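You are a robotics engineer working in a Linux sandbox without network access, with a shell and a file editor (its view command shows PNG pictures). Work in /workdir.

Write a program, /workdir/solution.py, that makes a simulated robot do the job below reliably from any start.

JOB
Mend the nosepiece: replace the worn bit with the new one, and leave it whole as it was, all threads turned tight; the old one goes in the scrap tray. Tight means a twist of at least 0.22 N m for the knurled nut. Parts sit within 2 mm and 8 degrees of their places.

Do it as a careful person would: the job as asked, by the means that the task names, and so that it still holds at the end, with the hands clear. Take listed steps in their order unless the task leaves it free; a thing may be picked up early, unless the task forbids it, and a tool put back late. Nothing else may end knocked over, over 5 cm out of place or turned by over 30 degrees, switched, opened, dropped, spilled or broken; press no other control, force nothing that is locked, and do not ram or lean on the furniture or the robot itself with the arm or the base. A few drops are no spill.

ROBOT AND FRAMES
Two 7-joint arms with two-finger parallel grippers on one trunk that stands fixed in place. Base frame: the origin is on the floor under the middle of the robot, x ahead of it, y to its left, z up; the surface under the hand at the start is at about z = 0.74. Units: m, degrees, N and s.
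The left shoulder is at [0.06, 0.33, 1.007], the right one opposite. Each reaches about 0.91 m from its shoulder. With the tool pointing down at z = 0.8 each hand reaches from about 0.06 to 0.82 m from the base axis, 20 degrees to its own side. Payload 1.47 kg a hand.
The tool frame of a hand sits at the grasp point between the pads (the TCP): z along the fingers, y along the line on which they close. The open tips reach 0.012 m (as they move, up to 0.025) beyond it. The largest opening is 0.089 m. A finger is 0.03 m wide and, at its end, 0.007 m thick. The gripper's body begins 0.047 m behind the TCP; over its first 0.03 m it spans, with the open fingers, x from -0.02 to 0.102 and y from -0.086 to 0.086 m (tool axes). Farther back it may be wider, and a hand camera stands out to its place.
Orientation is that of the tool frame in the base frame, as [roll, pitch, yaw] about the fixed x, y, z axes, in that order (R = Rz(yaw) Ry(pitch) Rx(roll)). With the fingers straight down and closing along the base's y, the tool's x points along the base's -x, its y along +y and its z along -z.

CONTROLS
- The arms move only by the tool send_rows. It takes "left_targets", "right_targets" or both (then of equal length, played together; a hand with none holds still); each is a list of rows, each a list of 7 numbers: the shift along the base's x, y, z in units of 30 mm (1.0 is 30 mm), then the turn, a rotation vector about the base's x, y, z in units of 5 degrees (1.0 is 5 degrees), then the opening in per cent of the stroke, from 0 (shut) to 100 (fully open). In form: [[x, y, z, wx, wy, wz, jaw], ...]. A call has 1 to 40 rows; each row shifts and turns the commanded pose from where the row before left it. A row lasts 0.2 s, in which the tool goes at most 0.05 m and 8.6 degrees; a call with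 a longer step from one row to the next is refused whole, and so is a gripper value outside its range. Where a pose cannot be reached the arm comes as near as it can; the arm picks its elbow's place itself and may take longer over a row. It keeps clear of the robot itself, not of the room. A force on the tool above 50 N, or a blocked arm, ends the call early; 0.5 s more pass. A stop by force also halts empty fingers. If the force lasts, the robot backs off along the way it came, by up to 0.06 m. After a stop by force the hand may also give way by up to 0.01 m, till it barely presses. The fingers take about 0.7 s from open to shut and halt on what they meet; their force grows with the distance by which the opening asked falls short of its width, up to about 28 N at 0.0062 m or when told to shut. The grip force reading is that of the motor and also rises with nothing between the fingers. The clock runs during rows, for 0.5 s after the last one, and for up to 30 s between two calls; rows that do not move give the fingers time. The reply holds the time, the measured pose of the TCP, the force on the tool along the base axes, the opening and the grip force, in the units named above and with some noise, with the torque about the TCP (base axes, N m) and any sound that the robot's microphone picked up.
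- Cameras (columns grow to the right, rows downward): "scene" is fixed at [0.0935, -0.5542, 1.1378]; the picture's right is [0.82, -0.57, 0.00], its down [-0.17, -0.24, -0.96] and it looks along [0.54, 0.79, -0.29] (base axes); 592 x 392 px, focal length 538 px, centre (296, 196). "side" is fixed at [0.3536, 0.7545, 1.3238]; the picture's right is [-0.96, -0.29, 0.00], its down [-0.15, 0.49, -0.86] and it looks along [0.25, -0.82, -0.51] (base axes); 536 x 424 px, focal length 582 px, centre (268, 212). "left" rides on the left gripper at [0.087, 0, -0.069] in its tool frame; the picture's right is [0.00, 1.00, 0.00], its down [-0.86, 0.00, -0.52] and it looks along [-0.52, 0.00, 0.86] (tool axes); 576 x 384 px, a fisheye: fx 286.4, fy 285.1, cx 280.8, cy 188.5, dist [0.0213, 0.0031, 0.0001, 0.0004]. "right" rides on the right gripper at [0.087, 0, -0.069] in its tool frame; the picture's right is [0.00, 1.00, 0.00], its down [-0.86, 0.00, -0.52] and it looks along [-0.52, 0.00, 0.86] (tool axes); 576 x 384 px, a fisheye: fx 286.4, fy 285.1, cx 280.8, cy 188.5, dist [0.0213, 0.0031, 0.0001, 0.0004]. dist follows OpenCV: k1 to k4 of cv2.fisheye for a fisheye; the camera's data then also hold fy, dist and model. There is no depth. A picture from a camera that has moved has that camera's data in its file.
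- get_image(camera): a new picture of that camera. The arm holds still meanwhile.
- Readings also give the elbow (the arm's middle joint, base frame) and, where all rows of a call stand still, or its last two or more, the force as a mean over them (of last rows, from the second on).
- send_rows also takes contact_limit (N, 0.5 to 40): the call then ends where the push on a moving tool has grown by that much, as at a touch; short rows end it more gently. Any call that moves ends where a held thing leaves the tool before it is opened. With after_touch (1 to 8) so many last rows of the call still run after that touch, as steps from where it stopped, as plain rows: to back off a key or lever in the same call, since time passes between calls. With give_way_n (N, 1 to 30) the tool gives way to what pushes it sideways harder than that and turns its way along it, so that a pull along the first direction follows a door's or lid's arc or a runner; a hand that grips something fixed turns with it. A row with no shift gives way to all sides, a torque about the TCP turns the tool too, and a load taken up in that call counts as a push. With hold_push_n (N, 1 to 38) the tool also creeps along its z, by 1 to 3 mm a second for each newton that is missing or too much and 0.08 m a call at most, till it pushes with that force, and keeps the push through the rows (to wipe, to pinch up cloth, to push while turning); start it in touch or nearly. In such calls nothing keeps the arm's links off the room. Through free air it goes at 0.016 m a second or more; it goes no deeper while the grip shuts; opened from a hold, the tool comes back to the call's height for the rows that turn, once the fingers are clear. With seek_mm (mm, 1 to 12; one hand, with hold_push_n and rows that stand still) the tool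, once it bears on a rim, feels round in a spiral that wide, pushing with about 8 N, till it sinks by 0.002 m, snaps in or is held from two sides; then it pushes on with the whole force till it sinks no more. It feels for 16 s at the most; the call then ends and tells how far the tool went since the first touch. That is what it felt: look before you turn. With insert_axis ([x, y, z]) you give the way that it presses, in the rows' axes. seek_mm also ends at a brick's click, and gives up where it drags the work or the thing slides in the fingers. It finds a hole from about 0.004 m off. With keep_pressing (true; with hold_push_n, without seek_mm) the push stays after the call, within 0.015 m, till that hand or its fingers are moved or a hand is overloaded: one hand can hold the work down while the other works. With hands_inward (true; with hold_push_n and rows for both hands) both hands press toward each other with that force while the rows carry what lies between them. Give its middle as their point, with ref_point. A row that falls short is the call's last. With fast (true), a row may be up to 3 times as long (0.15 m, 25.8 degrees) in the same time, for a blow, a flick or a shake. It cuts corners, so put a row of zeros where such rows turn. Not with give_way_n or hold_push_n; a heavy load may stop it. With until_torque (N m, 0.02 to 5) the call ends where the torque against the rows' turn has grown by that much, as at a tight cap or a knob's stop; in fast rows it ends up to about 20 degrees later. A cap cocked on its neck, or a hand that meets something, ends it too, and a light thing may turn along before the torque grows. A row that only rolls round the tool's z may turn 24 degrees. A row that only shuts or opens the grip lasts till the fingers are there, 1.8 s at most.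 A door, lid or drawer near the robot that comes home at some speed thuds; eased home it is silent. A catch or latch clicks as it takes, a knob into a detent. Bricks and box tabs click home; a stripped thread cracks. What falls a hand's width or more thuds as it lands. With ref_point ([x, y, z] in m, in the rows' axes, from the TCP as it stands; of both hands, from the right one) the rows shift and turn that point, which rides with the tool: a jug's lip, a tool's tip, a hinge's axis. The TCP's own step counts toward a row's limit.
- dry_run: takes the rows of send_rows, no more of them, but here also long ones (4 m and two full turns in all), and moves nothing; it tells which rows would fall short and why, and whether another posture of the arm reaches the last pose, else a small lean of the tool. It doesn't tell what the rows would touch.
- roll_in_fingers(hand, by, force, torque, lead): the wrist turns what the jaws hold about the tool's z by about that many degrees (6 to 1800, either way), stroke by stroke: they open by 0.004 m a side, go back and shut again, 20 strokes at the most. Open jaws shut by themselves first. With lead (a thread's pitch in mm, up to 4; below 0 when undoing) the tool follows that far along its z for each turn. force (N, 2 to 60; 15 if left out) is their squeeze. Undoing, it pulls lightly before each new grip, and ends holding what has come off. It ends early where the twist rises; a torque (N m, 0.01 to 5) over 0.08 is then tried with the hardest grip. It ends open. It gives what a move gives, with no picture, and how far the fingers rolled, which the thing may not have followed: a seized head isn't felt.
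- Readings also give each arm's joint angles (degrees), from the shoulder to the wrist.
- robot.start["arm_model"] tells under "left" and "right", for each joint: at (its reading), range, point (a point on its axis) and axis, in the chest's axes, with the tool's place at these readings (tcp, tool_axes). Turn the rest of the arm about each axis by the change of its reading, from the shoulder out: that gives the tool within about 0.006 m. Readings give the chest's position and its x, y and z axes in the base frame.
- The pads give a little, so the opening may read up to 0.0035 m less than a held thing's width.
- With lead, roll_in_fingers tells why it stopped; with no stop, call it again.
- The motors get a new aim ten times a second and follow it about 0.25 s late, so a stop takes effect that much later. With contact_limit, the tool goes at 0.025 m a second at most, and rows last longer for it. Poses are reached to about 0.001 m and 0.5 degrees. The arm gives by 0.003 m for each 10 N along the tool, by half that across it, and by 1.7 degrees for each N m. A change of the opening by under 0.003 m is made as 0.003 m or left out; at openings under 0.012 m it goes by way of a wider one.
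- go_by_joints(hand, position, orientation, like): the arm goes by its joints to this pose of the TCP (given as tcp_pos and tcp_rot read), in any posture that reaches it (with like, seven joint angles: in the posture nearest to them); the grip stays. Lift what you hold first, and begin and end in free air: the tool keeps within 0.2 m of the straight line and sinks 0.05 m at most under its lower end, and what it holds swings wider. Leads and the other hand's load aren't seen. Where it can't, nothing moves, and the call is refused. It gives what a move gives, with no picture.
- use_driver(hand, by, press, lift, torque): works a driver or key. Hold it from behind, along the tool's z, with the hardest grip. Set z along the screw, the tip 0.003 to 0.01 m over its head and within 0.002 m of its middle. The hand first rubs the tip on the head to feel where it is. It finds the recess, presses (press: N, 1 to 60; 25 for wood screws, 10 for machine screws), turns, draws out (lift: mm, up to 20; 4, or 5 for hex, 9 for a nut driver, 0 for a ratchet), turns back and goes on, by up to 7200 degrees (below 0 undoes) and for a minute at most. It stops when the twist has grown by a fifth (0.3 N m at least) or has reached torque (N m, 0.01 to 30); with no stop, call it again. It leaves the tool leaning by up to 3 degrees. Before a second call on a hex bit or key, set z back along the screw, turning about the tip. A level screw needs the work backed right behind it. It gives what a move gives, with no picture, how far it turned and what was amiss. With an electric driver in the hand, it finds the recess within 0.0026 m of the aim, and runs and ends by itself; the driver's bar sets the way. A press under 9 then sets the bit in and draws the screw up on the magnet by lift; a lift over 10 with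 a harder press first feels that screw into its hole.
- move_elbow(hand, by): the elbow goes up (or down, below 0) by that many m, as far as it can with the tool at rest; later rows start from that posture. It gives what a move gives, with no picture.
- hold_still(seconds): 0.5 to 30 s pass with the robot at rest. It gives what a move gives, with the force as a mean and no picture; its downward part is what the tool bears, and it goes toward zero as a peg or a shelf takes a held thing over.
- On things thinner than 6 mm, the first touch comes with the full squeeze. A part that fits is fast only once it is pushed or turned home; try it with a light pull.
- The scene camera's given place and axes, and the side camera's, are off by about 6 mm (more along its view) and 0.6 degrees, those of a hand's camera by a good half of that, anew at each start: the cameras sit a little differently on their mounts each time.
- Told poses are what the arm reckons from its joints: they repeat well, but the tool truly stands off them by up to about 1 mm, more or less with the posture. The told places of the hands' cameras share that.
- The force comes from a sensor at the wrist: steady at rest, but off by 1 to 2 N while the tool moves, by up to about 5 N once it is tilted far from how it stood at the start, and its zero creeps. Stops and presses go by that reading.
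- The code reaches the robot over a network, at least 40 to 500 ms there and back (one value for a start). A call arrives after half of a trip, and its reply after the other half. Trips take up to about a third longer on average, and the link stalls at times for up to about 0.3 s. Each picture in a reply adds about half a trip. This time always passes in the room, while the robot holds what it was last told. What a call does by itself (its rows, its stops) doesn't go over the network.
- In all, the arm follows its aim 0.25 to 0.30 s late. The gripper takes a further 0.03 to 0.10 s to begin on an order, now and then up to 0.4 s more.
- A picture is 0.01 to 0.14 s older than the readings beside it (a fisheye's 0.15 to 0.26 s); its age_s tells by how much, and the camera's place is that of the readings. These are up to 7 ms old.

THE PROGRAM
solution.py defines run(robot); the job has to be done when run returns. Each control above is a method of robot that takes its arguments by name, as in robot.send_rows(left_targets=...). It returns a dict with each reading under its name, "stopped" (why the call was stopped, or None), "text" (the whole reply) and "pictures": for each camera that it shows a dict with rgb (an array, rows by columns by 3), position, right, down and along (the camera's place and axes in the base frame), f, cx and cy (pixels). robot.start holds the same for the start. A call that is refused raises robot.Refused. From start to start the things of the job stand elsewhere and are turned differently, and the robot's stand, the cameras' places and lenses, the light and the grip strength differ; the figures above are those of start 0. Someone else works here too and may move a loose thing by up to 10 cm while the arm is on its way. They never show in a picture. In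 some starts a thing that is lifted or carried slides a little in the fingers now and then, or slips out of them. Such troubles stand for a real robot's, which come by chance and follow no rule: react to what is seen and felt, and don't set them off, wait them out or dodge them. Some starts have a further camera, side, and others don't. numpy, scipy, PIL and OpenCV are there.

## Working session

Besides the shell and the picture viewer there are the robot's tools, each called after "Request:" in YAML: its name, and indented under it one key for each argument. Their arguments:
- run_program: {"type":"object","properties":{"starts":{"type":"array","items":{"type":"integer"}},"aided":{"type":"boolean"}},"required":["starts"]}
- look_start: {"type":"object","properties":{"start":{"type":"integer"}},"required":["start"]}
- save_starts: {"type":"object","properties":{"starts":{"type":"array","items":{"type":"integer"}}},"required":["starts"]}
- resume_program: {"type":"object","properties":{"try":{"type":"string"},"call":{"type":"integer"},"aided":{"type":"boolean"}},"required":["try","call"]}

Start 0 reads:
time_s: 0.0
left_tcp_pos: [0.3958, 0.2406, 1.1275]
left_tcp_rot: [180.0, 0.1, -179.9]
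left_ft_force: [0.0, 0.0, 0.0]
left_torque: [0.0, 0.0, 0.0]
left_opening: 0.0889
left_gripper_force: 0.1
left_joint angles: [85.7, -41.7, -44.1, 112.0, -28.1, 99.2, -135.0]
left_elbow: [0.0841, 0.499, 1.2509]
right_tcp_pos: [0.3767, -0.1095, 1.0991]
right_tcp_rot: [179.9, 0.1, -180.0]
right_ft_force: [0.0, 0.0, 0.0]
right_torque: [0.0, 0.0, 0.0]
right_opening: 0.0889
right_gripper_force: 0.1
right_joint angles: [56.2, -18.7, -17.4, 113.2, -5.6, 84.6, -139.9]
right_elbow: [0.047, -0.377, 1.301]
chest position: [-0.0, -0.0001, 1.007]
chest axes: [[1.0, -0.0002, 0.0], [0.0002, 1.0, 0.0], [0.0, 0.0, 1.0]]
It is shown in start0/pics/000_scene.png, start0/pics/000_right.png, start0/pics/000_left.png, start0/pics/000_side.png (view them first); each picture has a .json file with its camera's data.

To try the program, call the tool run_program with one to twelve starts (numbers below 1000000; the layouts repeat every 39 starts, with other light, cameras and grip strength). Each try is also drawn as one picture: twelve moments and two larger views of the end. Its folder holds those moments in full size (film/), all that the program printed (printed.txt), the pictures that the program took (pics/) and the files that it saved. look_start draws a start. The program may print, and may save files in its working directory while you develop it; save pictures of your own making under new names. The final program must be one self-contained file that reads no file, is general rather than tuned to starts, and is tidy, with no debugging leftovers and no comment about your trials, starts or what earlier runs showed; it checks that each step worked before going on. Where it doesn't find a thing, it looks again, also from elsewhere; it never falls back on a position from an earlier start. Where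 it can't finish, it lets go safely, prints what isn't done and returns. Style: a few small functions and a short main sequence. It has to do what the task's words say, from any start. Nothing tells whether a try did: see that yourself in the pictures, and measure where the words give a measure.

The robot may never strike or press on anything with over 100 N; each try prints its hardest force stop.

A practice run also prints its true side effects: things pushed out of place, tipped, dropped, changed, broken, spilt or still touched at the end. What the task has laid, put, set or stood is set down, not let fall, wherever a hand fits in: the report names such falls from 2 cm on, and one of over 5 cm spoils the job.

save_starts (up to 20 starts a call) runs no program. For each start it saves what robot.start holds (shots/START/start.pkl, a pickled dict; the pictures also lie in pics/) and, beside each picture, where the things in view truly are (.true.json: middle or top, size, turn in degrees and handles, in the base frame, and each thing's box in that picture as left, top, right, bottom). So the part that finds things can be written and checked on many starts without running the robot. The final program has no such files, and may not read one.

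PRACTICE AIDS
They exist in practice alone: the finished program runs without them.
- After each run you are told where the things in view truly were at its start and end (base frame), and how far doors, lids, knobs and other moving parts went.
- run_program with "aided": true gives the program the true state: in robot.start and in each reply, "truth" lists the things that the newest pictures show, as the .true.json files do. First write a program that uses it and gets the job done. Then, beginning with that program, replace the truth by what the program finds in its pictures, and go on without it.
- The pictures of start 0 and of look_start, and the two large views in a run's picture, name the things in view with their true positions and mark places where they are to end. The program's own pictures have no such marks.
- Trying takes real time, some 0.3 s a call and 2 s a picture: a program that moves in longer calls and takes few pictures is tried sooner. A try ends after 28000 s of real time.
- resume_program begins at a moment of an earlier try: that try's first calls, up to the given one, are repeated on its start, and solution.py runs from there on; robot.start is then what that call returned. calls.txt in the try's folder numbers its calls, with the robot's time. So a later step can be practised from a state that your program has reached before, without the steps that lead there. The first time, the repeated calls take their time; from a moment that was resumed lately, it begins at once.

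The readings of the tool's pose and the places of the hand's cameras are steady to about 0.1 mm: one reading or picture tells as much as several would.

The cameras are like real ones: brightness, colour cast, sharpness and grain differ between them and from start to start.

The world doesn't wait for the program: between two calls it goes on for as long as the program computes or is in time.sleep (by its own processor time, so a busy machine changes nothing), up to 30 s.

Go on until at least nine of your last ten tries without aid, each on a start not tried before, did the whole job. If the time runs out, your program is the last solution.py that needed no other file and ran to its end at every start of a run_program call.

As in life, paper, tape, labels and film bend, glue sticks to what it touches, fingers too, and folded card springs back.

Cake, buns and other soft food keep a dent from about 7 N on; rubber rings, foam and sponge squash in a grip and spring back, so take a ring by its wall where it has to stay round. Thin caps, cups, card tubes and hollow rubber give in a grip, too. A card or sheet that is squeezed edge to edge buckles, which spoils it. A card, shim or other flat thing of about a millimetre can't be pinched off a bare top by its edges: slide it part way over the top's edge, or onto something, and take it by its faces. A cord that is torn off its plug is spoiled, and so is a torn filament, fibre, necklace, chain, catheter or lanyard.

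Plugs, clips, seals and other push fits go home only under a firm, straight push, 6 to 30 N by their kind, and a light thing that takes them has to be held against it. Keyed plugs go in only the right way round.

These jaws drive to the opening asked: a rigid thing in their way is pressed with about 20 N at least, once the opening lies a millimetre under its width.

```bash
cd /workdir; ls -laR . | head -50; cat start0/pics/*.json; nproc; free -g
```

```text
.:
total 16
drwxr-xr-x  4 agent agent 4096 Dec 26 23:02 .
drwxr-xr-x 22 root  root  4096 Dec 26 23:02 ..
drwxr-xr-x  2 agent agent 4096 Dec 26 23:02 pics
drwxr-xr-x  3 agent agent 4096 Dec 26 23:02 start0

./pics:
total 8
drwxr-xr-x 2 agent agent 4096 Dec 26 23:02 .
drwxr-xr-x 4 agent agent 4096 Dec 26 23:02 ..

./start0:
total 12
drwxr-xr-x 3 agent agent 4096 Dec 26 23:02 .
drwxr-xr-x 4 agent agent 4096 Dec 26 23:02 ..
drwxr-xr-x 2 agent agent 4096 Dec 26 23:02 pics

./start0/pics:
total 1276
drwxr-xr-x 2 agent agent   4096 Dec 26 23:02 .
drwxr-xr-x 3 agent agent   4096 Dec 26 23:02 ..
-rw-r--r-- 1 agent agent    271 Jan  1  1970 000_left.json
-rw-r--r-- 1 agent agent 331882 Jan  1  1970 000_left.png
-rw-r--r-- 1 agent agent    272 Jan  1  1970 000_right.json
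-rw-r--r-- 1 agent agent 251283 Jan  1  1970 000_right.png
-rw-r--r-- 1 agent agent    198 Jan  1  1970 000_scene.json
-rw-r--r-- 1 agent agent 363389 Jan  1  1970 000_scene.png
-rw-r--r-- 1 agent agent    197 Jan  1  1970 000_side.json
-rw-r--r-- 1 agent agent 326351 Jan  1  1970 000_side.png
{"position": [0.3089, 0.2402, 1.1964], "right": [-0.0025, 1.0, -0.0002], "down": [0.8545, 0.0022, 0.5194], "along": [0.5194, 0.0011, -0.8545], "f": 286.4, "cx": 280.8, "cy": 188.5, "fy": 285.1, "dist": [0.0213, 0.0031, 0.0001, 0.0004], "model": "fisheye", "age_s": 0.229}{"position": [0.2896, -0.1091, 1.1681], "right": [-0.0004, 1.0, 0.0013], "down": [0.8546, -0.0004, 0.5193], "along": [0.5193, 0.0014, -0.8546], "f": 286.4, "cx": 280.8, "cy": 188.5, "fy": 285.1, "dist": [0.0213, 0.0031, 0.0001, 0.0004], "model": "fisheye", "age_s": 0.173}{"position": [0.0935, -0.5542, 1.1378], "right": [0.8224, -0.5689, 0.0], "down": [-0.1666, -0.2408, -0.9562], "along": [0.544, 0.7864, -0.2928], "f": 538.5, "cx": 296.0, "cy": 196.0, "age_s": 0.027}{"position": [0.3536, 0.7545, 1.3238], "right": [-0.9556, -0.2946, 0.0], "down": [-0.151, 0.4898, -0.8586], "along": [0.253, -0.8205, -0.5126], "f": 582.5, "cx": 268.0, "cy": 212.0, "age_s": 0.019}2
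               total        used        free      shared  buff/cache   available
Mem:               3           0           3           0           0           3
Swap:              0           0           0
```

View /workdir/start0/pics/000_scene.png

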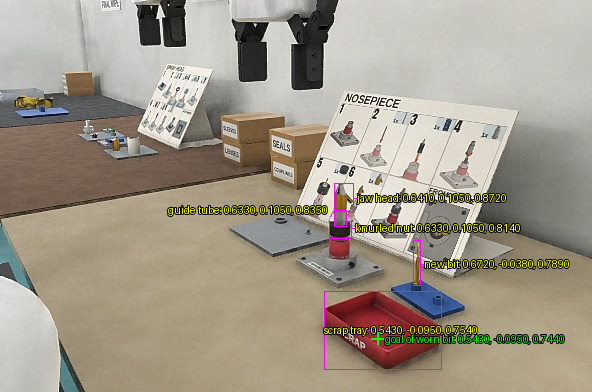

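View /workdir/start0/pics/000_right.png

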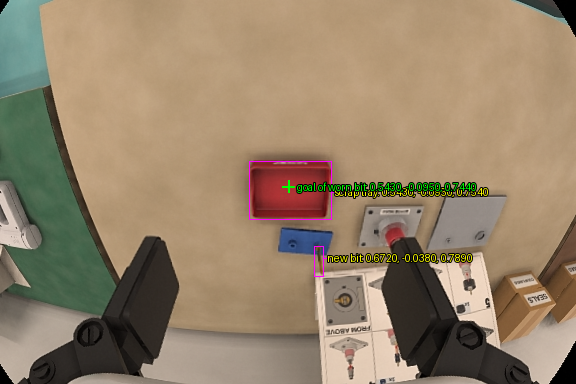

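View /workdir/start0/pics/000_left.png

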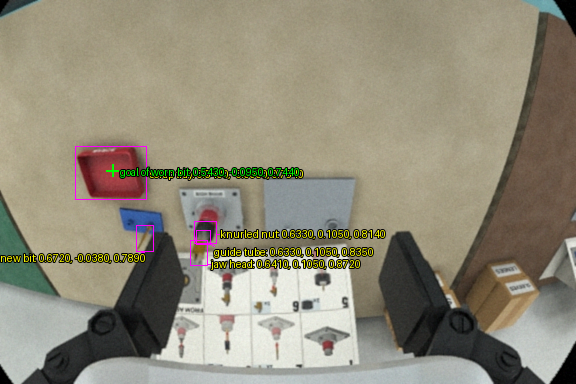

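View /workdir/start0/pics/000_side.png

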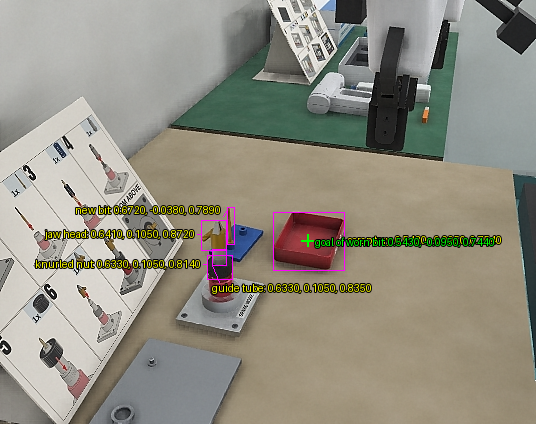

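Request:
save_starts:
  starts: [0,1,2,3,4,5,6,7,8,9,10,11,12,13,14,15,16,17,18,19]

```text
shots/0: start.pkl, pics/000_scene.true.json, pics/000_right.true.json, pics/000_left.true.json, pics/000_side.true.json
shots/1: start.pkl, pics/000_scene.true.json, pics/000_right.true.json, pics/000_left.true.json, pics/000_side.true.json
shots/2: start.pkl, pics/000_scene.true.json, pics/000_right.true.json, pics/000_left.true.json, pics/000_side.true.json
shots/3: start.pkl, pics/000_scene.true.json, pics/000_right.true.json, pics/000_left.true.json, pics/000_side.true.json
shots/4: start.pkl, pics/000_scene.true.json, pics/000_right.true.json, pics/000_left.true.json, pics/000_side.true.json
shots/5: start.pkl, pics/000_scene.true.json, pics/000_right.true.json, pics/000_left.true.json, pics/000_side.true.json
shots/6: start.pkl, pics/000_scene.true.json, pics/000_right.true.json, pics/000_left.true.json, pics/000_side.true.json
shots/7: start.pkl, pics/000_scene.true.json, pics/000_right.true.json, pics/000_left.true.json, pics/000_side.true.json
shots/8: start.pkl, pics/000_scene.true.json, pics/000_right.true.json, pics/000_left.true.json, pics/000_side.true.json
shots/9: start.pkl, pics/000_scene.true.json, pics/000_right.true.json, pics/000_left.true.json, pics/000_side.true.json
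shots/10: start.pkl, pics/000_scene.true.json, pics/000_right.true.json, pics/000_left.true.json, pics/000_side.true.json
shots/11: start.pkl, pics/000_scene.true.json, pics/000_right.true.json, pics/000_left.true.json, pics/000_side.true.json
shots/12: start.pkl, pics/000_scene.true.json, pics/000_right.true.json, pics/000_left.true.json, pics/000_side.true.json
shots/13: start.pkl, pics/000_scene.true.json, pics/000_right.true.json, pics/000_left.true.json, pics/000_side.true.json
shots/14: start.pkl, pics/000_scene.true.json, pics/000_right.true.json, pics/000_left.true.json, pics/000_side.true.json
shots/15: start.pkl, pics/000_scene.true.json, pics/000_right.true.json, pics/000_left.true.json, pics/000_side.true.json
shots/16: start.pkl, pics/000_scene.true.json, pics/000_right.true.json, pics/000_left.true.json, pics/000_side.true.json
shots/17: start.pkl, pics/000_scene.true.json, pics/000_right.true.json, pics/000_left.true.json, pics/000_side.true.json
shots/18: start.pkl, pics/000_scene.true.json, pics/000_right.true.json, pics/000_left.true.json, pics/000_side.true.json
shots/19: start.pkl, pics/000_scene.true.json, pics/000_right.true.json, pics/000_left.true.json, pics/000_side.true.json
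```

```bash
cd /workdir; ls -R shots | head -40; cat shots/0/pics/*.true.json; python3 -c "
import cv2,scipy,numpy,sys;print(cv2.__version__,scipy.__version__,numpy.__version__,sys.version)"; pip list 2>/dev/null
```

```text
shots:
0
1
10
11
12
13
14
15
16
17
18
19
2
3
4
5
6
7
8
9

shots/0:
pics
start.pkl

shots/0/pics:
000_left.json
000_left.png
000_left.true.json
000_right.json
000_right.png
000_right.true.json
000_scene.json
000_scene.png
000_scene.true.json
000_side.json
000_side.png
000_side.true.json

{"time_s": 0.0, "things": [{"name": "new bit", "centre": [0.672, -0.038, 0.789], "size": [0.011, 0.011, 0.082], "yaw": -97.0, "tilt": 0, "foot_top_z": [0.748, 0.83], "box": [136, 225, 153, 251]}, {"name": "guide tube", "centre": [0.633, 0.105, 0.835], "size": [0.025, 0.025, 0.054], "yaw": -90.0, "tilt": 0, "foot_top_z": [0.808, 0.862], "box": [196, 230, 210, 244]}, {"name": "knurled nut", "centre": [0.633, 0.105, 0.814], "size": [0.036, 0.036, 0.018], "yaw": -90.0, "tilt": 0, "foot_top_z": [0.805, 0.823], "box": [194, 221, 216, 243]}, {"name": "jaw head", "centre": [0.641, 0.105, 0.872], "size": [0.022, 0.038, 0.043], "yaw": -90.0, "tilt": 0, "foot_top_z": [0.85, 0.893], "box": [190, 240, 207, 265]}, {"name": "scrap tray", "top": [0.543, -0.095, 0.744], "size": [0.12, 0.09], "yaw": -90.0}, {"name": "scrap tray", "centre": [0.543, -0.095, 0.754], "size": [0.13, 0.1, 0.028], "yaw": -90.0, "tilt": 0, "foot_top_z": [0.74, 0.768], "box": [75, 146, 146, 199]}]}{"time_s": 0.0, "things": [{"name": "new bit", "centre": [0.672, -0.038, 0.789], "size": [0.011, 0.011, 0.082], "yaw": -97.0, "tilt": 0, "foot_top_z": [0.748, 0.83], "box": [314, 246, 323, 276]}, {"name": "guide tube", "centre": [0.633, 0.105, 0.835], "size": [0.025, 0.025, 0.054], "yaw": -90.0, "tilt": 0, "foot_top_z":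 [0.808, 0.862]}, {"name": "knurled nut", "centre": [0.633, 0.105, 0.814], "size": [0.036, 0.036, 0.018], "yaw": -90.0, "tilt": 0, "foot_top_z": [0.805, 0.823]}, {"name": "jaw head", "centre": [0.641, 0.105, 0.872], "size": [0.022, 0.038, 0.043], "yaw": -90.0, "tilt": 0, "foot_top_z": [0.85, 0.893]}, {"name": "scrap tray", "top": [0.543, -0.095, 0.744], "size": [0.12, 0.09], "yaw": -90.0}, {"name": "scrap tray", "centre": [0.543, -0.095, 0.754], "size": [0.13, 0.1, 0.028], "yaw": -90.0, "tilt": 0, "foot_top_z": [0.74, 0.768], "box": [249, 161, 331, 219]}]}{"time_s": 0.0, "things": [{"name": "new bit", "centre": [0.672, -0.038, 0.789], "size": [0.011, 0.011, 0.082], "yaw": -97.0, "tilt": 0, "foot_top_z": [0.748, 0.83], "box": [413, 240, 420, 285]}, {"name": "guide tube", "centre": [0.633, 0.105, 0.835], "size": [0.025, 0.025, 0.054], "yaw": -90.0, "tilt": 0, "foot_top_z": [0.808, 0.862], "box": [334, 210, 346, 226]}, {"name": "knurled nut", "centre": [0.633, 0.105, 0.814], "size": [0.036, 0.036, 0.018], "yaw": -90.0, "tilt": 0, "foot_top_z": [0.805, 0.823], "box": [329, 221, 351, 238]}, {"name": "jaw head", "centre": [0.641, 0.105, 0.872], "size": [0.022, 0.038, 0.043], "yaw": -90.0, "tilt": 0, "foot_top_z": [0.85, 0.893], "box": [334, 183, 353, 211]}, {"name": "scrap tray", "top": [0.543, -0.095, 0.744], "size": [0.12, 0.09], "yaw": -90.0}, {"name": "scrap tray", "centre": [0.543, -0.095, 0.754], "size": [0.13, 0.1, 0.028], "yaw": -90.0, "tilt": 0, "foot_top_z": [0.74, 0.768], "box": [324, 291, 441, 369]}]}{"time_s": 0.0, "things": [{"name": "new bit", "centre": [0.672, -0.038, 0.789], "size": [0.011, 0.011, 0.082], "yaw": -97.0, "tilt": 0, "foot_top_z": [0.748, 0.83], "box": [227, 207, 234, 244]}, {"name": "guide tube", "centre": [0.633, 0.105, 0.835], "size": [0.025, 0.025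, 0.054], "yaw": -90.0, "tilt": 0, "foot_top_z": [0.808, 0.862], "box": [212, 249, 226, 265]}, {"name": "knurled nut", "centre": [0.633, 0.105, 0.814], "size": [0.036, 0.036, 0.018], "yaw": -90.0, "tilt": 0, "foot_top_z": [0.805, 0.823], "box": [207, 255, 232, 279]}, {"name": "jaw head", "centre": [0.641, 0.105, 0.872], "size": [0.022, 0.038, 0.043], "yaw": -90.0, "tilt": 0, "foot_top_z": [0.85, 0.893], "box": [201, 220, 226, 250]}, {"name": "scrap tray", "top": [0.543, -0.095, 0.744], "size": [0.12, 0.09], "yaw": -90.0}, {"name": "scrap tray", "centre": [0.543, -0.095, 0.754], "size": [0.13, 0.1, 0.028], "yaw": -90.0, "tilt": 0, "foot_top_z": [0.74, 0.768], "box": [273, 212, 344, 270]}]}4.12.0 1.16.1 2.3.5 3.13.15 (main, Aug  5 2026, 12:25:43) [GCC 15.3.0]
```

```bash
cd /workdir; mkdir -p v; cat > tools.py <<'E'
import pickle, json, numpy as np, cv2, glob, os
def load(s): return pickle.load(open(f'/workdir/shots/{s}/start.pkl','rb'))
def truth(s):
    d={}
    for f in glob.glob(f'/workdir/shots/{s}/pics/*.true.json'):
        for t in json.load(open(f))['things']:
            if 'centre' in t: d[t['name']]=t
    return d
def save(name,rgb): cv2.imwrite(f'/workdir/v/{name}.png',np.ascontiguousarray(rgb[...,::-1]))
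def grid(ims,n):
    h=max(i.shape[0] for i in ims); w=max(i.shape[1] for i in ims)
    r=(len(ims)+n-1)//n
    o=np.zeros((r*h,n*w,3),np.uint8)
    for k,i in enumerate(ims): o[k//n*h:k//n*h+i.shape[0],k%n*w:k%n*w+i.shape[1]]=i
    return o
E
python3 -c "
from tools import *
s=load(0)
print({k:(v if k not in('pictures',) else list(v)) for k,v in s.items()})
for i in range(20):
    t=truth(i); s=load(i)
    print(i,list(s['pictures']),s['left_tcp_pos'],s['right_tcp_pos'])
    for k,v in t.items(): print('    ',k,v['centre'],v['size'],v['yaw'],v['foot_top_z'])
save('a',grid([load(i)['pictures']['scene']['rgb'] for i in range(9)],3))
s=load(0)
save('b',cv2.resize(s['pictures']['scene']['rgb'][80:380,220:540],None,fx=4,fy=4,interpolation=cv2.INTER_CUBIC))
"
```

```text
{'stopped': None, 'text': 'time_s: 0.0\nleft_tcp_pos: [0.3958, 0.2406, 1.1275]\nleft_tcp_rot: [180.0, 0.1, -179.9]\nleft_ft_force: [0.0, 0.0, 0.0]\nleft_torque: [0.0, 0.0, 0.0]\nleft_opening: 0.0889\nleft_gripper_force: 0.1\nleft_joint angles: [85.7, -41.7, -44.1, 112.0, -28.1, 99.2, -135.0]\nleft_elbow: [0.0841, 0.499, 1.2509]\nright_tcp_pos: [0.3767, -0.1095, 1.0991]\nright_tcp_rot: [179.9, 0.1, -180.0]\nright_ft_force: [0.0, 0.0, 0.0]\nright_torque: [0.0, 0.0, 0.0]\nright_opening: 0.0889\nright_gripper_force: 0.1\nright_joint angles: [56.2, -18.7, -17.4, 113.2, -5.6, 84.6, -139.9]\nright_elbow: [0.047, -0.377, 1.301]\nchest position: [-0.0, -0.0001, 1.007]\nchest axes: [[1.0, -0.0002, 0.0], [0.0002, 1.0, 0.0], [0.0, 0.0, 1.0]]', 'time_s': 0.0, 'left_tcp_pos': [0.3958, 0.2406, 1.1275], 'left_tcp_rot': [180.0, 0.1, -179.9], 'left_ft_force': [0.0, 0.0, 0.0], 'left_torque': [0.0, 0.0, 0.0], 'left_opening': 0.0889, 'left_gripper_force': 0.1, 'left_joint angles': [85.7, -41.7, -44.1, 112.0, -28.1, 99.2, -135.0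], 'left_elbow': [0.0841, 0.499, 1.2509], 'right_tcp_pos': [0.3767, -0.1095, 1.0991], 'right_tcp_rot': [179.9, 0.1, -180.0], 'right_ft_force': [0.0, 0.0, 0.0], 'right_torque': [0.0, 0.0, 0.0], 'right_opening': 0.0889, 'right_gripper_force': 0.1, 'right_joint angles': [56.2, -18.7, -17.4, 113.2, -5.6, 84.6, -139.9], 'right_elbow': [0.047, -0.377, 1.301], 'chest position': [-0.0, -0.0001, 1.007], 'chest axes': [[1.0, -0.0002, 0.0], [0.0002, 1.0, 0.0], [0.0, 0.0, 1.0]], 'pictures': ['scene', 'right', 'left', 'side'], 'arm_model': {'left': {'at': [85.68, -41.71, -44.13, 112.03, -28.1, 99.25, -135.05], 'range': [[-175.0, 175.0], [-116.0, 118.0], [-175.0, 175.0], [-3.0, 181.0], [-175.0, 175.0], [-95.0, 178.0], [-175.0, 175.0]], 'point': [[0.06, 0.33, 0.0], [0.06, 0.33, 0.0], [0.0453, 0.5244, 0.2187], [0.0839, 0.4991, 0.2438], [0.3413, 0.2945, 0.367], [0.3413, 0.2945, 0.367], [0.3955, 0.241, 0.2702]], 'axis': [[0.0, 0.0, -1.0], [0.9972, 0.0753, 0.0], [0.0501, -0.6635, -0.7465], [0.6765, 0.5724, -0.4633], [-0.6998, 0.6955, -0.1626], [0.7048, 0.7095, 0.0015], [-0.0025, 0.0003, 1.0]], 'slides': [False, False, False, False, False, False, False], 'tcp': [0.3959, 0.2409, 0.1204], 'tool_axes': [[-1.0, -0.0025, -0.0025], [-0.0025, 1.0, -0.0003], [0.0025, -0.0003, -1.0]]}, 'right': {'at': [56.19, -18.72, -17.43, 113.24, -5.58, 84.56, -139.88], 'range': [[-175.0, 175.0], [-116.0, 118.0], [-175.0, 175.0], [-3.0, 181.0], [-175.0, 175.0], [-95.0, 178.0], [-175.0, 175.0]], 'point': [[0.06, -0.33, 0.0], [0.06, -0.33, 0.0], [0.0077, -0.4082, 0.2775], [0.0471, -0.3775, 0.2936], [0.3181, -0.1587, 0.3388], [0.3181, -0.1587, 0.3388], [0.3764, -0.1096, 0.242]], 'axis': [[0.0, 0.0, 1.0], [-0.8309, 0.5564, 0.0], [-0.1786, -0.2667, 0.9471], [-0.635, 0.7666, 0.0961], [0.7611, 0.642, -0.0922], [-0.6448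, 0.7643, -0.0007], [0.0025, 0.0012, -1.0]], 'slides': [False, False, False, False, False, False, False], 'tcp': [0.3768, -0.1094, 0.0922], 'tool_axes': [[-1.0, -0.0005, -0.0025], [-0.0005, 1.0, 0.0012], [0.0025, 0.0012, -1.0]]}}}
0 ['scene', 'right', 'left', 'side'] [0.3958, 0.2406, 1.1275] [0.3767, -0.1095, 1.0991]
     new bit [0.672, -0.038, 0.789] [0.011, 0.011, 0.082] -97.0 [0.748, 0.83]
     guide tube [0.633, 0.105, 0.835] [0.025, 0.025, 0.054] -90.0 [0.808, 0.862]
     knurled nut [0.633, 0.105, 0.814] [0.036, 0.036, 0.018] -90.0 [0.805, 0.823]
     jaw head [0.641, 0.105, 0.872] [0.022, 0.038, 0.043] -90.0 [0.85, 0.893]
     scrap tray [0.543, -0.095, 0.754] [0.13, 0.1, 0.028] -90.0 [0.74, 0.768]
1 ['scene', 'right', 'left', 'side'] [0.4293, 0.1724, 1.0615] [0.394, -0.2429, 1.0557]
     new bit [0.671, -0.155, 0.789] [0.011, 0.011, 0.082] -91.0 [0.748, 0.83]
     guide tube [0.633, 0.005, 0.835] [0.025, 0.025, 0.054] -90.0 [0.808, 0.862]
     knurled nut [0.633, 0.005, 0.814] [0.036, 0.036, 0.018] -90.0 [0.805, 0.823]
     jaw head [0.641, 0.005, 0.872] [0.022, 0.038, 0.043] -90.0 [0.85, 0.893]
     scrap tray [0.543, -0.195, 0.754] [0.13, 0.1, 0.028] -90.0 [0.74, 0.768]
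     kitting board [0.67, -0.18, 0.749] [0.1, 0.06, 0.019] -91.0 [0.74, 0.758]
2 ['scene', 'right', 'left', 'side'] [0.3686, 0.2803, 1.0799] [0.3747, -0.1144, 1.1267]
     new bit [0.667, 0.014, 0.789] [0.011, 0.011, 0.082] -97.0 [0.748, 0.83]
     guide tube [0.633, 0.155, 0.835] [0.025, 0.025, 0.054] -90.0 [0.808, 0.862]
     knurled nut [0.633, 0.155, 0.814] [0.036, 0.036, 0.018] -90.0 [0.805, 0.823]
     jaw head [0.641, 0.155, 0.872] [0.022, 0.038, 0.043] -90.0 [0.85, 0.893]
     scrap tray [0.543, -0.045, 0.754] [0.13, 0.1, 0.028] -90.0 [0.74, 0.768]
     kitting board [0.633, 0.345, 0.748] [0.17, 0.14, 0.017] -90.0 [0.74, 0.757]
3 ['scene', 'right', 'left', 'side'] [0.3573, 0.1606, 1.0935] [0.419, -0.195, 1.0766]
     new bit [0.757, 0.037, 0.789] [0.011, 0.011, 0.082] -80.0 [0.748, 0.83]
     guide tube [0.633, 0.055, 0.835] [0.025, 0.025, 0.054] -90.0 [0.808, 0.862]
     knurled nut [0.633, 0.055, 0.814] [0.036, 0.036, 0.018] -90.0 [0.805, 0.823]
     jaw head [0.641, 0.055, 0.872] [0.022, 0.038, 0.043] -90.0 [0.85, 0.893]
     scrap tray [0.543, -0.145, 0.754] [0.13, 0.1, 0.028] -90.0 [0.74, 0.768]
4 ['scene', 'right', 'left', 'side'] [0.4128, 0.209, 1.0762] [0.4706, -0.1403, 1.0286]
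     new bit [0.666, -0.096, 0.789] [0.011, 0.011, 0.082] -66.0 [0.748, 0.83]
     guide tube [0.633, 0.055, 0.835] [0.025, 0.025, 0.054] -90.0 [0.808, 0.862]
     knurled nut [0.633, 0.055, 0.814] [0.036, 0.036, 0.018] -90.0 [0.805, 0.823]
     jaw head [0.641, 0.055, 0.872] [0.022, 0.038, 0.043] -90.0 [0.85, 0.893]
     scrap tray [0.543, -0.145, 0.754] [0.13, 0.1, 0.028] -90.0 [0.74, 0.768]
     kitting board [0.633, 0.245, 0.748] [0.17, 0.14, 0.017] -90.0 [0.74, 0.757]
5 ['scene', 'right', 'left', 'side'] [0.3875, 0.2519, 1.104] [0.4512, -0.1039, 1.0562]
     new bit [0.691, -0.021, 0.789] [0.011, 0.011, 0.082] -91.0 [0.748, 0.83]
     guide tube [0.683, 0.105, 0.835] [0.025, 0.025, 0.054] -90.0 [0.808, 0.862]
     knurled nut [0.683, 0.105, 0.814] [0.036, 0.036, 0.018] -90.0 [0.805, 0.823]
     jaw head [0.691, 0.105, 0.872] [0.022, 0.038, 0.043] -90.0 [0.85, 0.893]
     scrap tray [0.593, -0.095, 0.754] [0.13, 0.1, 0.028] -90.0 [0.74, 0.768]
     kitting board [0.691, -0.046, 0.749] [0.1, 0.06, 0.019] -91.0 [0.74, 0.758]
6 ['scene', 'right', 'left', 'side'] [0.3245, 0.2196, 1.1364] [0.3727, -0.1197, 1.1282]
     new bit [0.646, 0.041, 0.789] [0.011, 0.011, 0.082] -80.0 [0.748, 0.83]
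     guide tube [0.633, 0.155, 0.835] [0.025, 0.025, 0.054] -90.0 [0.808, 0.862]
     knurled nut [0.633, 0.155, 0.814] [0.036, 0.036, 0.018] -90.0 [0.805, 0.823]
     jaw head [0.641, 0.155, 0.872] [0.022, 0.038, 0.043] -90.0 [0.85, 0.893]
     scrap tray [0.543, -0.045, 0.754] [0.13, 0.1, 0.028] -90.0 [0.74, 0.768]
7 ['scene', 'right', 'left', 'side'] [0.4467, 0.2888, 1.0283] [0.365, -0.1418, 1.1128]
     new bit [0.658, -0.058, 0.789] [0.011, 0.011, 0.082] -93.0 [0.748, 0.83]
     guide tube [0.633, 0.105, 0.835] [0.025, 0.025, 0.054] -90.0 [0.808, 0.862]
     knurled nut [0.633, 0.105, 0.814] [0.036, 0.036, 0.018] -90.0 [0.805, 0.823]
     jaw head [0.641, 0.105, 0.872] [0.022, 0.038, 0.043] -90.0 [0.85, 0.893]
     kitting board [0.633, 0.295, 0.748] [0.17, 0.14, 0.017] -90.0 [0.74, 0.757]
     scrap tray [0.543, -0.095, 0.754] [0.13, 0.1, 0.028] -90.0 [0.74, 0.768]
8 ['scene', 'right', 'left', 'side'] [0.4876, 0.1207, 1.0552] [0.4299, -0.171, 1.0483]
     new bit [0.648, -0.123, 0.789] [0.011, 0.011, 0.082] -80.0 [0.748, 0.83]
     guide tube [0.633, 0.005, 0.835] [0.025, 0.025, 0.054] -90.0 [0.808, 0.862]
     knurled nut [0.633, 0.005, 0.814] [0.036, 0.036, 0.018] -90.0 [0.805, 0.823]
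     jaw head [0.641, 0.005, 0.872] [0.022, 0.038, 0.043] -90.0 [0.85, 0.893]
     scrap tray [0.543, -0.195, 0.754] [0.13, 0.1, 0.028] -90.0 [0.74, 0.768]
     kitting board [0.652, -0.148, 0.749] [0.1, 0.06, 0.019] -80.0 [0.74, 0.758]
9 ['scene', 'right', 'left', 'side'] [0.4011, 0.2315, 1.1257] [0.4366, -0.1545, 1.0369]
     new bit [0.683, -0.049, 0.789] [0.011, 0.011, 0.082] -92.0 [0.748, 0.83]
     guide tube [0.633, 0.105, 0.835] [0.025, 0.025, 0.054] -90.0 [0.808, 0.862]
     knurled nut [0.633, 0.105, 0.814] [0.036, 0.036, 0.018] -90.0 [0.805, 0.823]
     jaw head [0.641, 0.105, 0.872] [0.022, 0.038, 0.043] -90.0 [0.85, 0.893]
     scrap tray [0.543, -0.095, 0.754] [0.13, 0.1, 0.028] -90.0 [0.74, 0.768]
     kitting board [0.683, -0.074, 0.749] [0.1, 0.06, 0.019] -92.0 [0.74, 0.758]
10 ['scene', 'right', 'left', 'side'] [0.3737, 0.2727, 1.088] [0.3824, -0.0846, 1.082]
     new bit [0.72, 0.086, 0.789] [0.011, 0.011, 0.082] -68.0 [0.748, 0.83]
     guide tube [0.683, 0.205, 0.835] [0.025, 0.025, 0.054] -90.0 [0.808, 0.862]
     knurled nut [0.683, 0.205, 0.814] [0.036, 0.036, 0.018] -90.0 [0.805, 0.823]
     jaw head [0.691, 0.205, 0.872] [0.022, 0.038, 0.043] -90.0 [0.85, 0.893]
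     scrap tray [0.593, 0.005, 0.754] [0.13, 0.1, 0.028] -90.0 [0.74, 0.768]
11 ['scene', 'right', 'left', 'side'] [0.4055, 0.2239, 1.0565] [0.4578, -0.068, 1.0373]
     new bit [0.676, 0.002, 0.789] [0.011, 0.011, 0.082] -72.0 [0.748, 0.83]
     guide tube [0.633, 0.155, 0.835] [0.025, 0.025, 0.054] -90.0 [0.808, 0.862]
     knurled nut [0.633, 0.155, 0.814] [0.036, 0.036, 0.018] -90.0 [0.805, 0.823]
     jaw head [0.641, 0.155, 0.872] [0.022, 0.038, 0.043] -90.0 [0.85, 0.893]
     scrap tray [0.543, -0.045, 0.754] [0.13, 0.1, 0.028] -90.0 [0.74, 0.768]
     kitting board [0.633, 0.345, 0.748] [0.17, 0.14, 0.017] -90.0 [0.74, 0.757]
12 ['scene', 'right', 'left', 'side'] [0.3559, 0.162, 1.1215] [0.3753, -0.1115, 1.1148]
     new bit [0.732, -0.065, 0.789] [0.011, 0.011, 0.082] -91.0 [0.748, 0.83]
     guide tube [0.683, 0.105, 0.835] [0.025, 0.025, 0.054] -90.0 [0.808, 0.862]
     knurled nut [0.683, 0.105, 0.814] [0.036, 0.036, 0.018] -90.0 [0.805, 0.823]
     jaw head [0.691, 0.105, 0.872] [0.022, 0.038, 0.043] -90.0 [0.85, 0.893]
     scrap tray [0.593, -0.095, 0.754] [0.13, 0.1, 0.028] -90.0 [0.74, 0.768]
13 ['scene', 'right', 'left', 'side'] [0.4365, 0.1546, 1.0441] [0.3726, -0.1208, 1.0689]
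     new bit [0.681, -0.046, 0.789] [0.011, 0.011, 0.082] -68.0 [0.748, 0.83]
     guide tube [0.633, 0.055, 0.835] [0.025, 0.025, 0.054] -90.0 [0.808, 0.862]
     knurled nut [0.633, 0.055, 0.814] [0.036, 0.036, 0.018] -90.0 [0.805, 0.823]
     jaw head [0.641, 0.055, 0.872] [0.022, 0.038, 0.043] -90.0 [0.85, 0.893]
     scrap tray [0.543, -0.145, 0.754] [0.13, 0.1, 0.028] -90.0 [0.74, 0.768]
     kitting board [0.633, 0.245, 0.748] [0.17, 0.14, 0.017] -90.0 [0.74, 0.757]
14 ['scene', 'right', 'left', 'side'] [0.4447, 0.129, 1.0353] [0.4193, -0.1962, 1.0858]
     new bit [0.657, -0.139, 0.789] [0.011, 0.011, 0.082] -81.0 [0.748, 0.83]
     guide tube [0.633, 0.005, 0.835] [0.025, 0.025, 0.054] -90.0 [0.808, 0.862]
     knurled nut [0.633, 0.005, 0.814] [0.036, 0.036, 0.018] -90.0 [0.805, 0.823]
     jaw head [0.641, 0.005, 0.872] [0.022, 0.038, 0.043] -90.0 [0.85, 0.893]
     kitting board [0.661, -0.163, 0.749] [0.1, 0.06, 0.019] -81.0 [0.74, 0.758]
     scrap tray [0.543, -0.195, 0.754] [0.13, 0.1, 0.028] -90.0 [0.74, 0.768]
15 ['scene', 'right', 'left', 'side'] [0.3698, 0.1282, 1.134] [0.4322, -0.1643, 1.0382]
     new bit [0.677, -0.106, 0.789] [0.011, 0.011, 0.082] -100.0 [0.748, 0.83]
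     guide tube [0.633, 0.055, 0.835] [0.025, 0.025, 0.054] -90.0 [0.808, 0.862]
     knurled nut [0.633, 0.055, 0.814] [0.036, 0.036, 0.018] -90.0 [0.805, 0.823]
     jaw head [0.641, 0.055, 0.872] [0.022, 0.038, 0.043] -90.0 [0.85, 0.893]
     scrap tray [0.543, -0.145, 0.754] [0.13, 0.1, 0.028] -90.0 [0.74, 0.768]
     kitting board [0.673, -0.13, 0.749] [0.1, 0.06, 0.019] -100.0 [0.74, 0.758]
16 ['scene', 'right', 'left', 'side'] [0.4171, 0.2013, 1.0623] [0.427, -0.1784, 1.0317]
     new bit [0.676, -0.078, 0.789] [0.011, 0.011, 0.082] -95.0 [0.748, 0.83]
     guide tube [0.633, 0.055, 0.835] [0.025, 0.025, 0.054] -90.0 [0.808, 0.862]
     knurled nut [0.633, 0.055, 0.814] [0.036, 0.036, 0.018] -90.0 [0.805, 0.823]
     jaw head [0.641, 0.055, 0.872] [0.022, 0.038, 0.043] -90.0 [0.85, 0.893]
     scrap tray [0.543, -0.145, 0.754] [0.13, 0.1, 0.028] -90.0 [0.74, 0.768]
     kitting board [0.633, 0.245, 0.748] [0.17, 0.14, 0.017] -90.0 [0.74, 0.757]
17 ['scene', 'right', 'left', 'side'] [0.3525, 0.1713, 1.0976] [0.35, -0.1765, 1.1113]
     new bit [0.653, -0.102, 0.789] [0.011, 0.011, 0.082] -76.0 [0.748, 0.83]
     guide tube [0.633, 0.055, 0.835] [0.025, 0.025, 0.054] -90.0 [0.808, 0.862]
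     knurled nut [0.633, 0.055, 0.814] [0.036, 0.036, 0.018] -90.0 [0.805, 0.823]
     jaw head [0.641, 0.055, 0.872] [0.022, 0.038, 0.043] -90.0 [0.85, 0.893]
     scrap tray [0.543, -0.145, 0.754] [0.13, 0.1, 0.028] -90.0 [0.74, 0.768]
18 ['scene', 'right', 'left', 'side'] [0.4362, 0.1547, 1.049] [0.4302, -0.1711, 1.0488]
     new bit [0.746, -0.026, 0.789] [0.011, 0.011, 0.082] -94.0 [0.748, 0.83]
     guide tube [0.633, 0.055, 0.835] [0.025, 0.025, 0.054] -90.0 [0.808, 0.862]
     knurled nut [0.633, 0.055, 0.814] [0.036, 0.036, 0.018] -90.0 [0.805, 0.823]
     jaw head [0.641, 0.055, 0.872] [0.022, 0.038, 0.043] -90.0 [0.85, 0.893]
     scrap tray [0.543, -0.145, 0.754] [0.13, 0.1, 0.028] -90.0 [0.74, 0.768]
     kitting board [0.633, 0.245, 0.748] [0.17, 0.14, 0.017] -90.0 [0.74, 0.757]
19 ['scene', 'right', 'left', 'side'] [0.4388, 0.1471, 1.0433] [0.3741, -0.1154, 1.0907]
     new bit [0.684, -0.103, 0.789] [0.011, 0.011, 0.082] -114.0 [0.748, 0.83]
     guide tube [0.633, 0.055, 0.835] [0.025, 0.025, 0.054] -90.0 [0.808, 0.862]
     knurled nut [0.633, 0.055, 0.814] [0.036, 0.036, 0.018] -90.0 [0.805, 0.823]
     jaw head [0.641, 0.055, 0.872] [0.022, 0.038, 0.043] -90.0 [0.85, 0.893]
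     kitting board [0.633, 0.245, 0.748] [0.17, 0.14, 0.017] -90.0 [0.74, 0.757]
     scrap tray [0.543, -0.145, 0.754] [0.13, 0.1, 0.028] -90.0 [0.74, 0.768]
```

View /workdir/v/a.png

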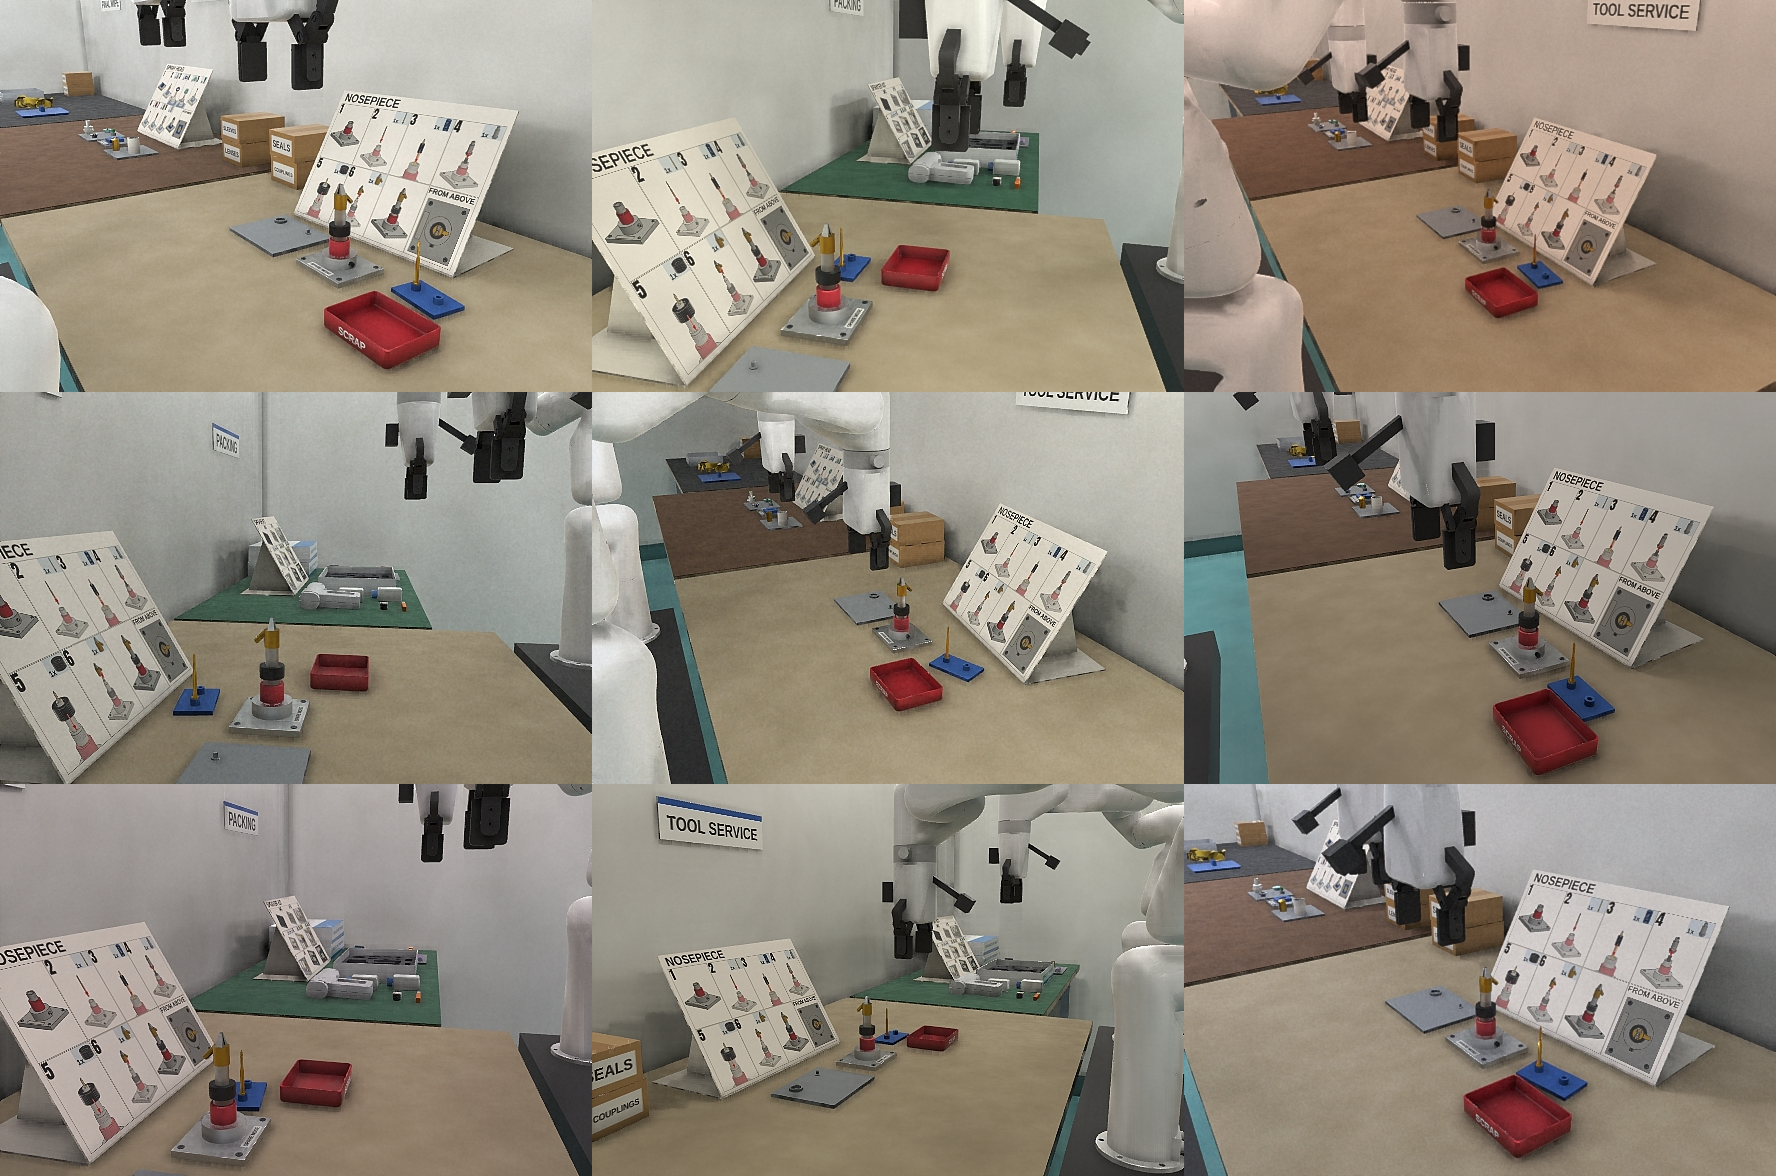

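View /workdir/v/b.png

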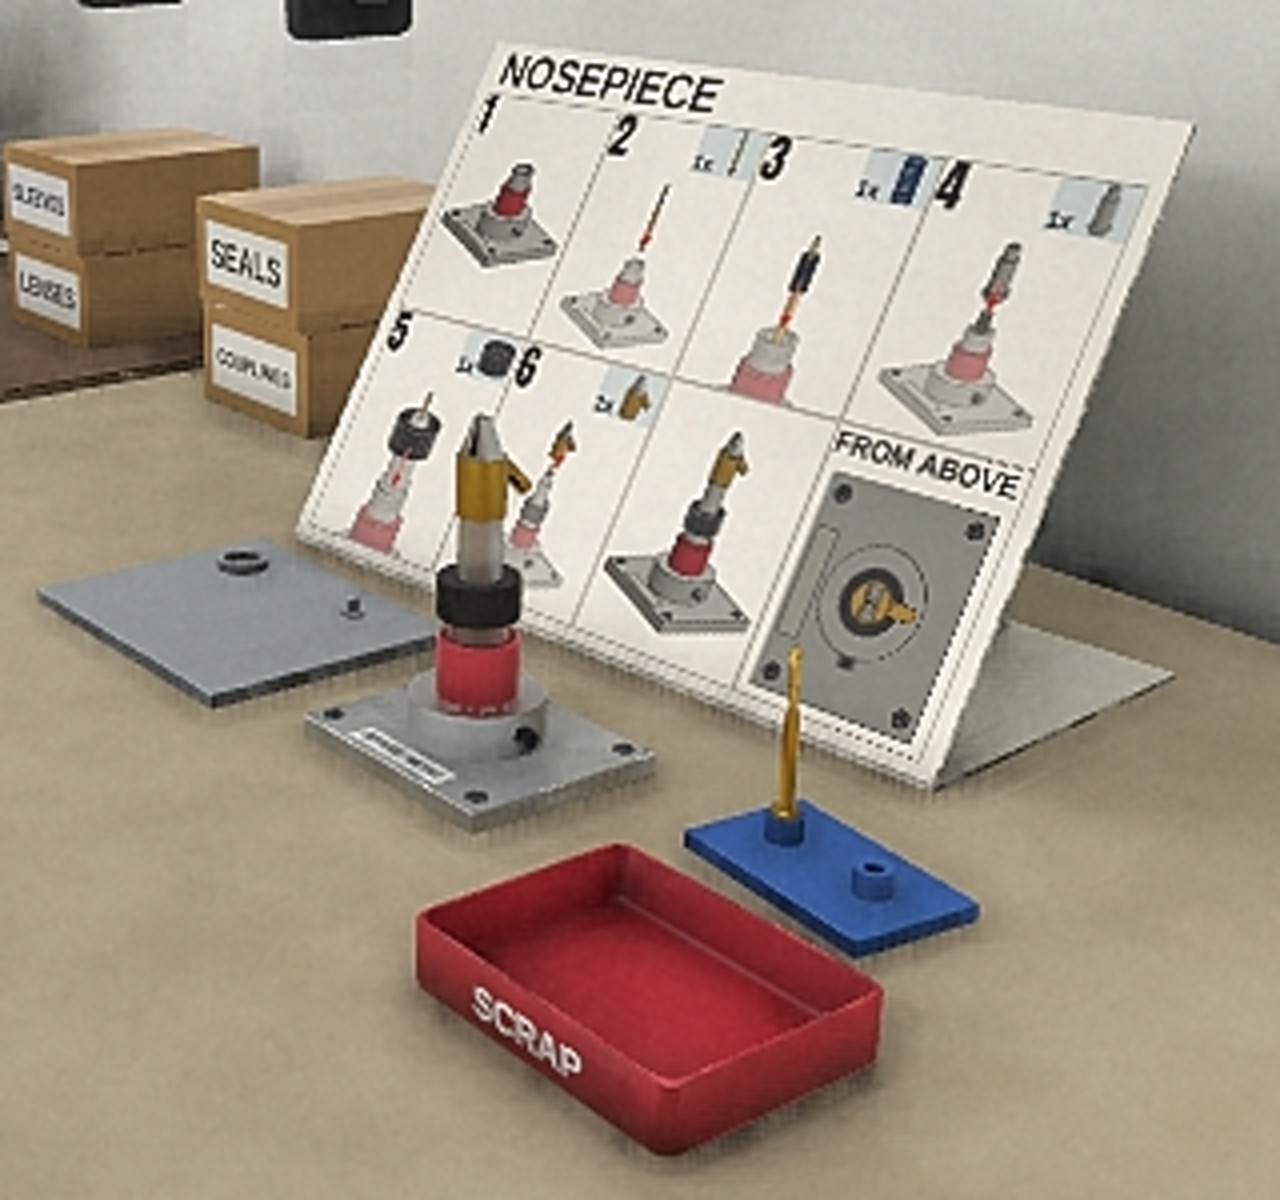

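```bash
cd /workdir; cat > lib0.py <<'E'
import numpy as np, cv2, pickle
from scipy.spatial.transform import Rotation as Rot

DOWN = Rot.from_euler('xyz', [180, 0, 180], degrees=True)
def ori(yaw=0, pitch=0):
    return Rot.from_euler('z', yaw, degrees=True) * Rot.from_euler('y', -pitch, degrees=True) * DOWN

class Arm:
    def __init__(s, robot, hand):
        s.robot, s.hand, s.r, s.jaw = robot, hand, robot.start, 100.
    @property
    def pos(s): return np.array(s.r[s.hand + '_tcp_pos'])
    @property
    def rot(s): return Rot.from_euler('xyz', s.r[s.hand + '_tcp_rot'], degrees=True)
    def log(s, tag=''):
        r, h = s.r, s.hand
        print(tag, 't', r['time_s'], r[h+'_tcp_pos'], r[h+'_tcp_rot'], 'F', r[h+'_ft_force'], 'T', r[h+'_torque'], 'op', r[h+'_opening'], r[h+'_gripper_force'], 'stop', r['stopped'], 'J', r[h+'_joint angles'], list(r.get('pictures', {})))
    def rows(s, rows, **kw):
        s.r = s.robot.send_rows(**{s.hand + '_targets': [list(map(float, x)) for x in rows]}, **kw)
        s.log('rows')
        return s.r
    def shift(s, d, w=(0,0,0), step=0.03, turn=7., jaw=None, still=0, **kw):
        if jaw is not None: s.jaw = jaw
        d, w = np.array(d, float), np.array(w, float)
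        n = int(max(1, np.ceil(np.linalg.norm(d) / step), np.ceil(np.linalg.norm(w) / turn)))
        row = [*(d / n / .03), *(w / n / 5), s.jaw]
        while n > 0:
            k = min(n, 40-still); n -= k
            s.rows([row] * k + ([[0]*6+[s.jaw]]*still if n==0 else []), **kw)
            if s.r['stopped']: break
        return s.r
    def go(s, p, R=None, **kw):
        w = (0,0,0) if R is None else (R * s.rot.inv()).as_rotvec(degrees=True)
        return s.shift(np.array(p) - s.pos, w, **kw)
    def grip(s, width):
        s.jaw = float(np.clip(width / 0.089 * 100, 0, 100))
        return s.rows([[0]*6 + [s.jaw]])
    def look(s, name=None, cam=None):
        r = s.robot.get_image(camera=cam or s.hand)
        p = r['pictures'][cam or s.hand]
        if name: pickle.dump(p, open(name + '.pkl', 'wb'))
        return p
    def cam_to(s, target, dist, R, **kw):
        along = R.apply([-0.52, 0, 0.855]); off = R.apply([0.087, 0, -0.069])
        return s.go(np.array(target) - along * dist - off, R, **kw)
E
cat lib0.py > solution.py; cat >> solution.py <<'E'
def run(robot):
    L = Arm(robot, 'left'); 
    L.go([0.55, 0.105, 1.0], ori(0, 0)); print(L.r['text'])
    L.look()
    L.go([0.633, 0.105, 0.93], ori(0, 0)); L.look()
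    L.go([0.633, 0.295, 0.93], ori(0, 0)); L.look()
    L.go([0.633, 0.295, 0.80], ori(0, 0)); L.look()
    L.go([0.633, 0.295, 0.96], ori(0, 0));
    for y in (0.17,0.105,0.04):
        L.go([0.72, y, 0.95], ori(0, 15)); L.look()
    L.go([0.55, 0.105, 0.98], ori(0, 30));
    L.go([0.58, 0.105, 0.86], ori(0, 45)); L.look()
    L.go([0.58, 0.105, 0.81], ori(0, 45)); L.look()
    L.go([0.55, 0.105, 0.98], ori(0, 0));
    L.go([0.672, -0.038, 0.86], ori(0, 0)); L.look()
E
```

```text
(no output)
```

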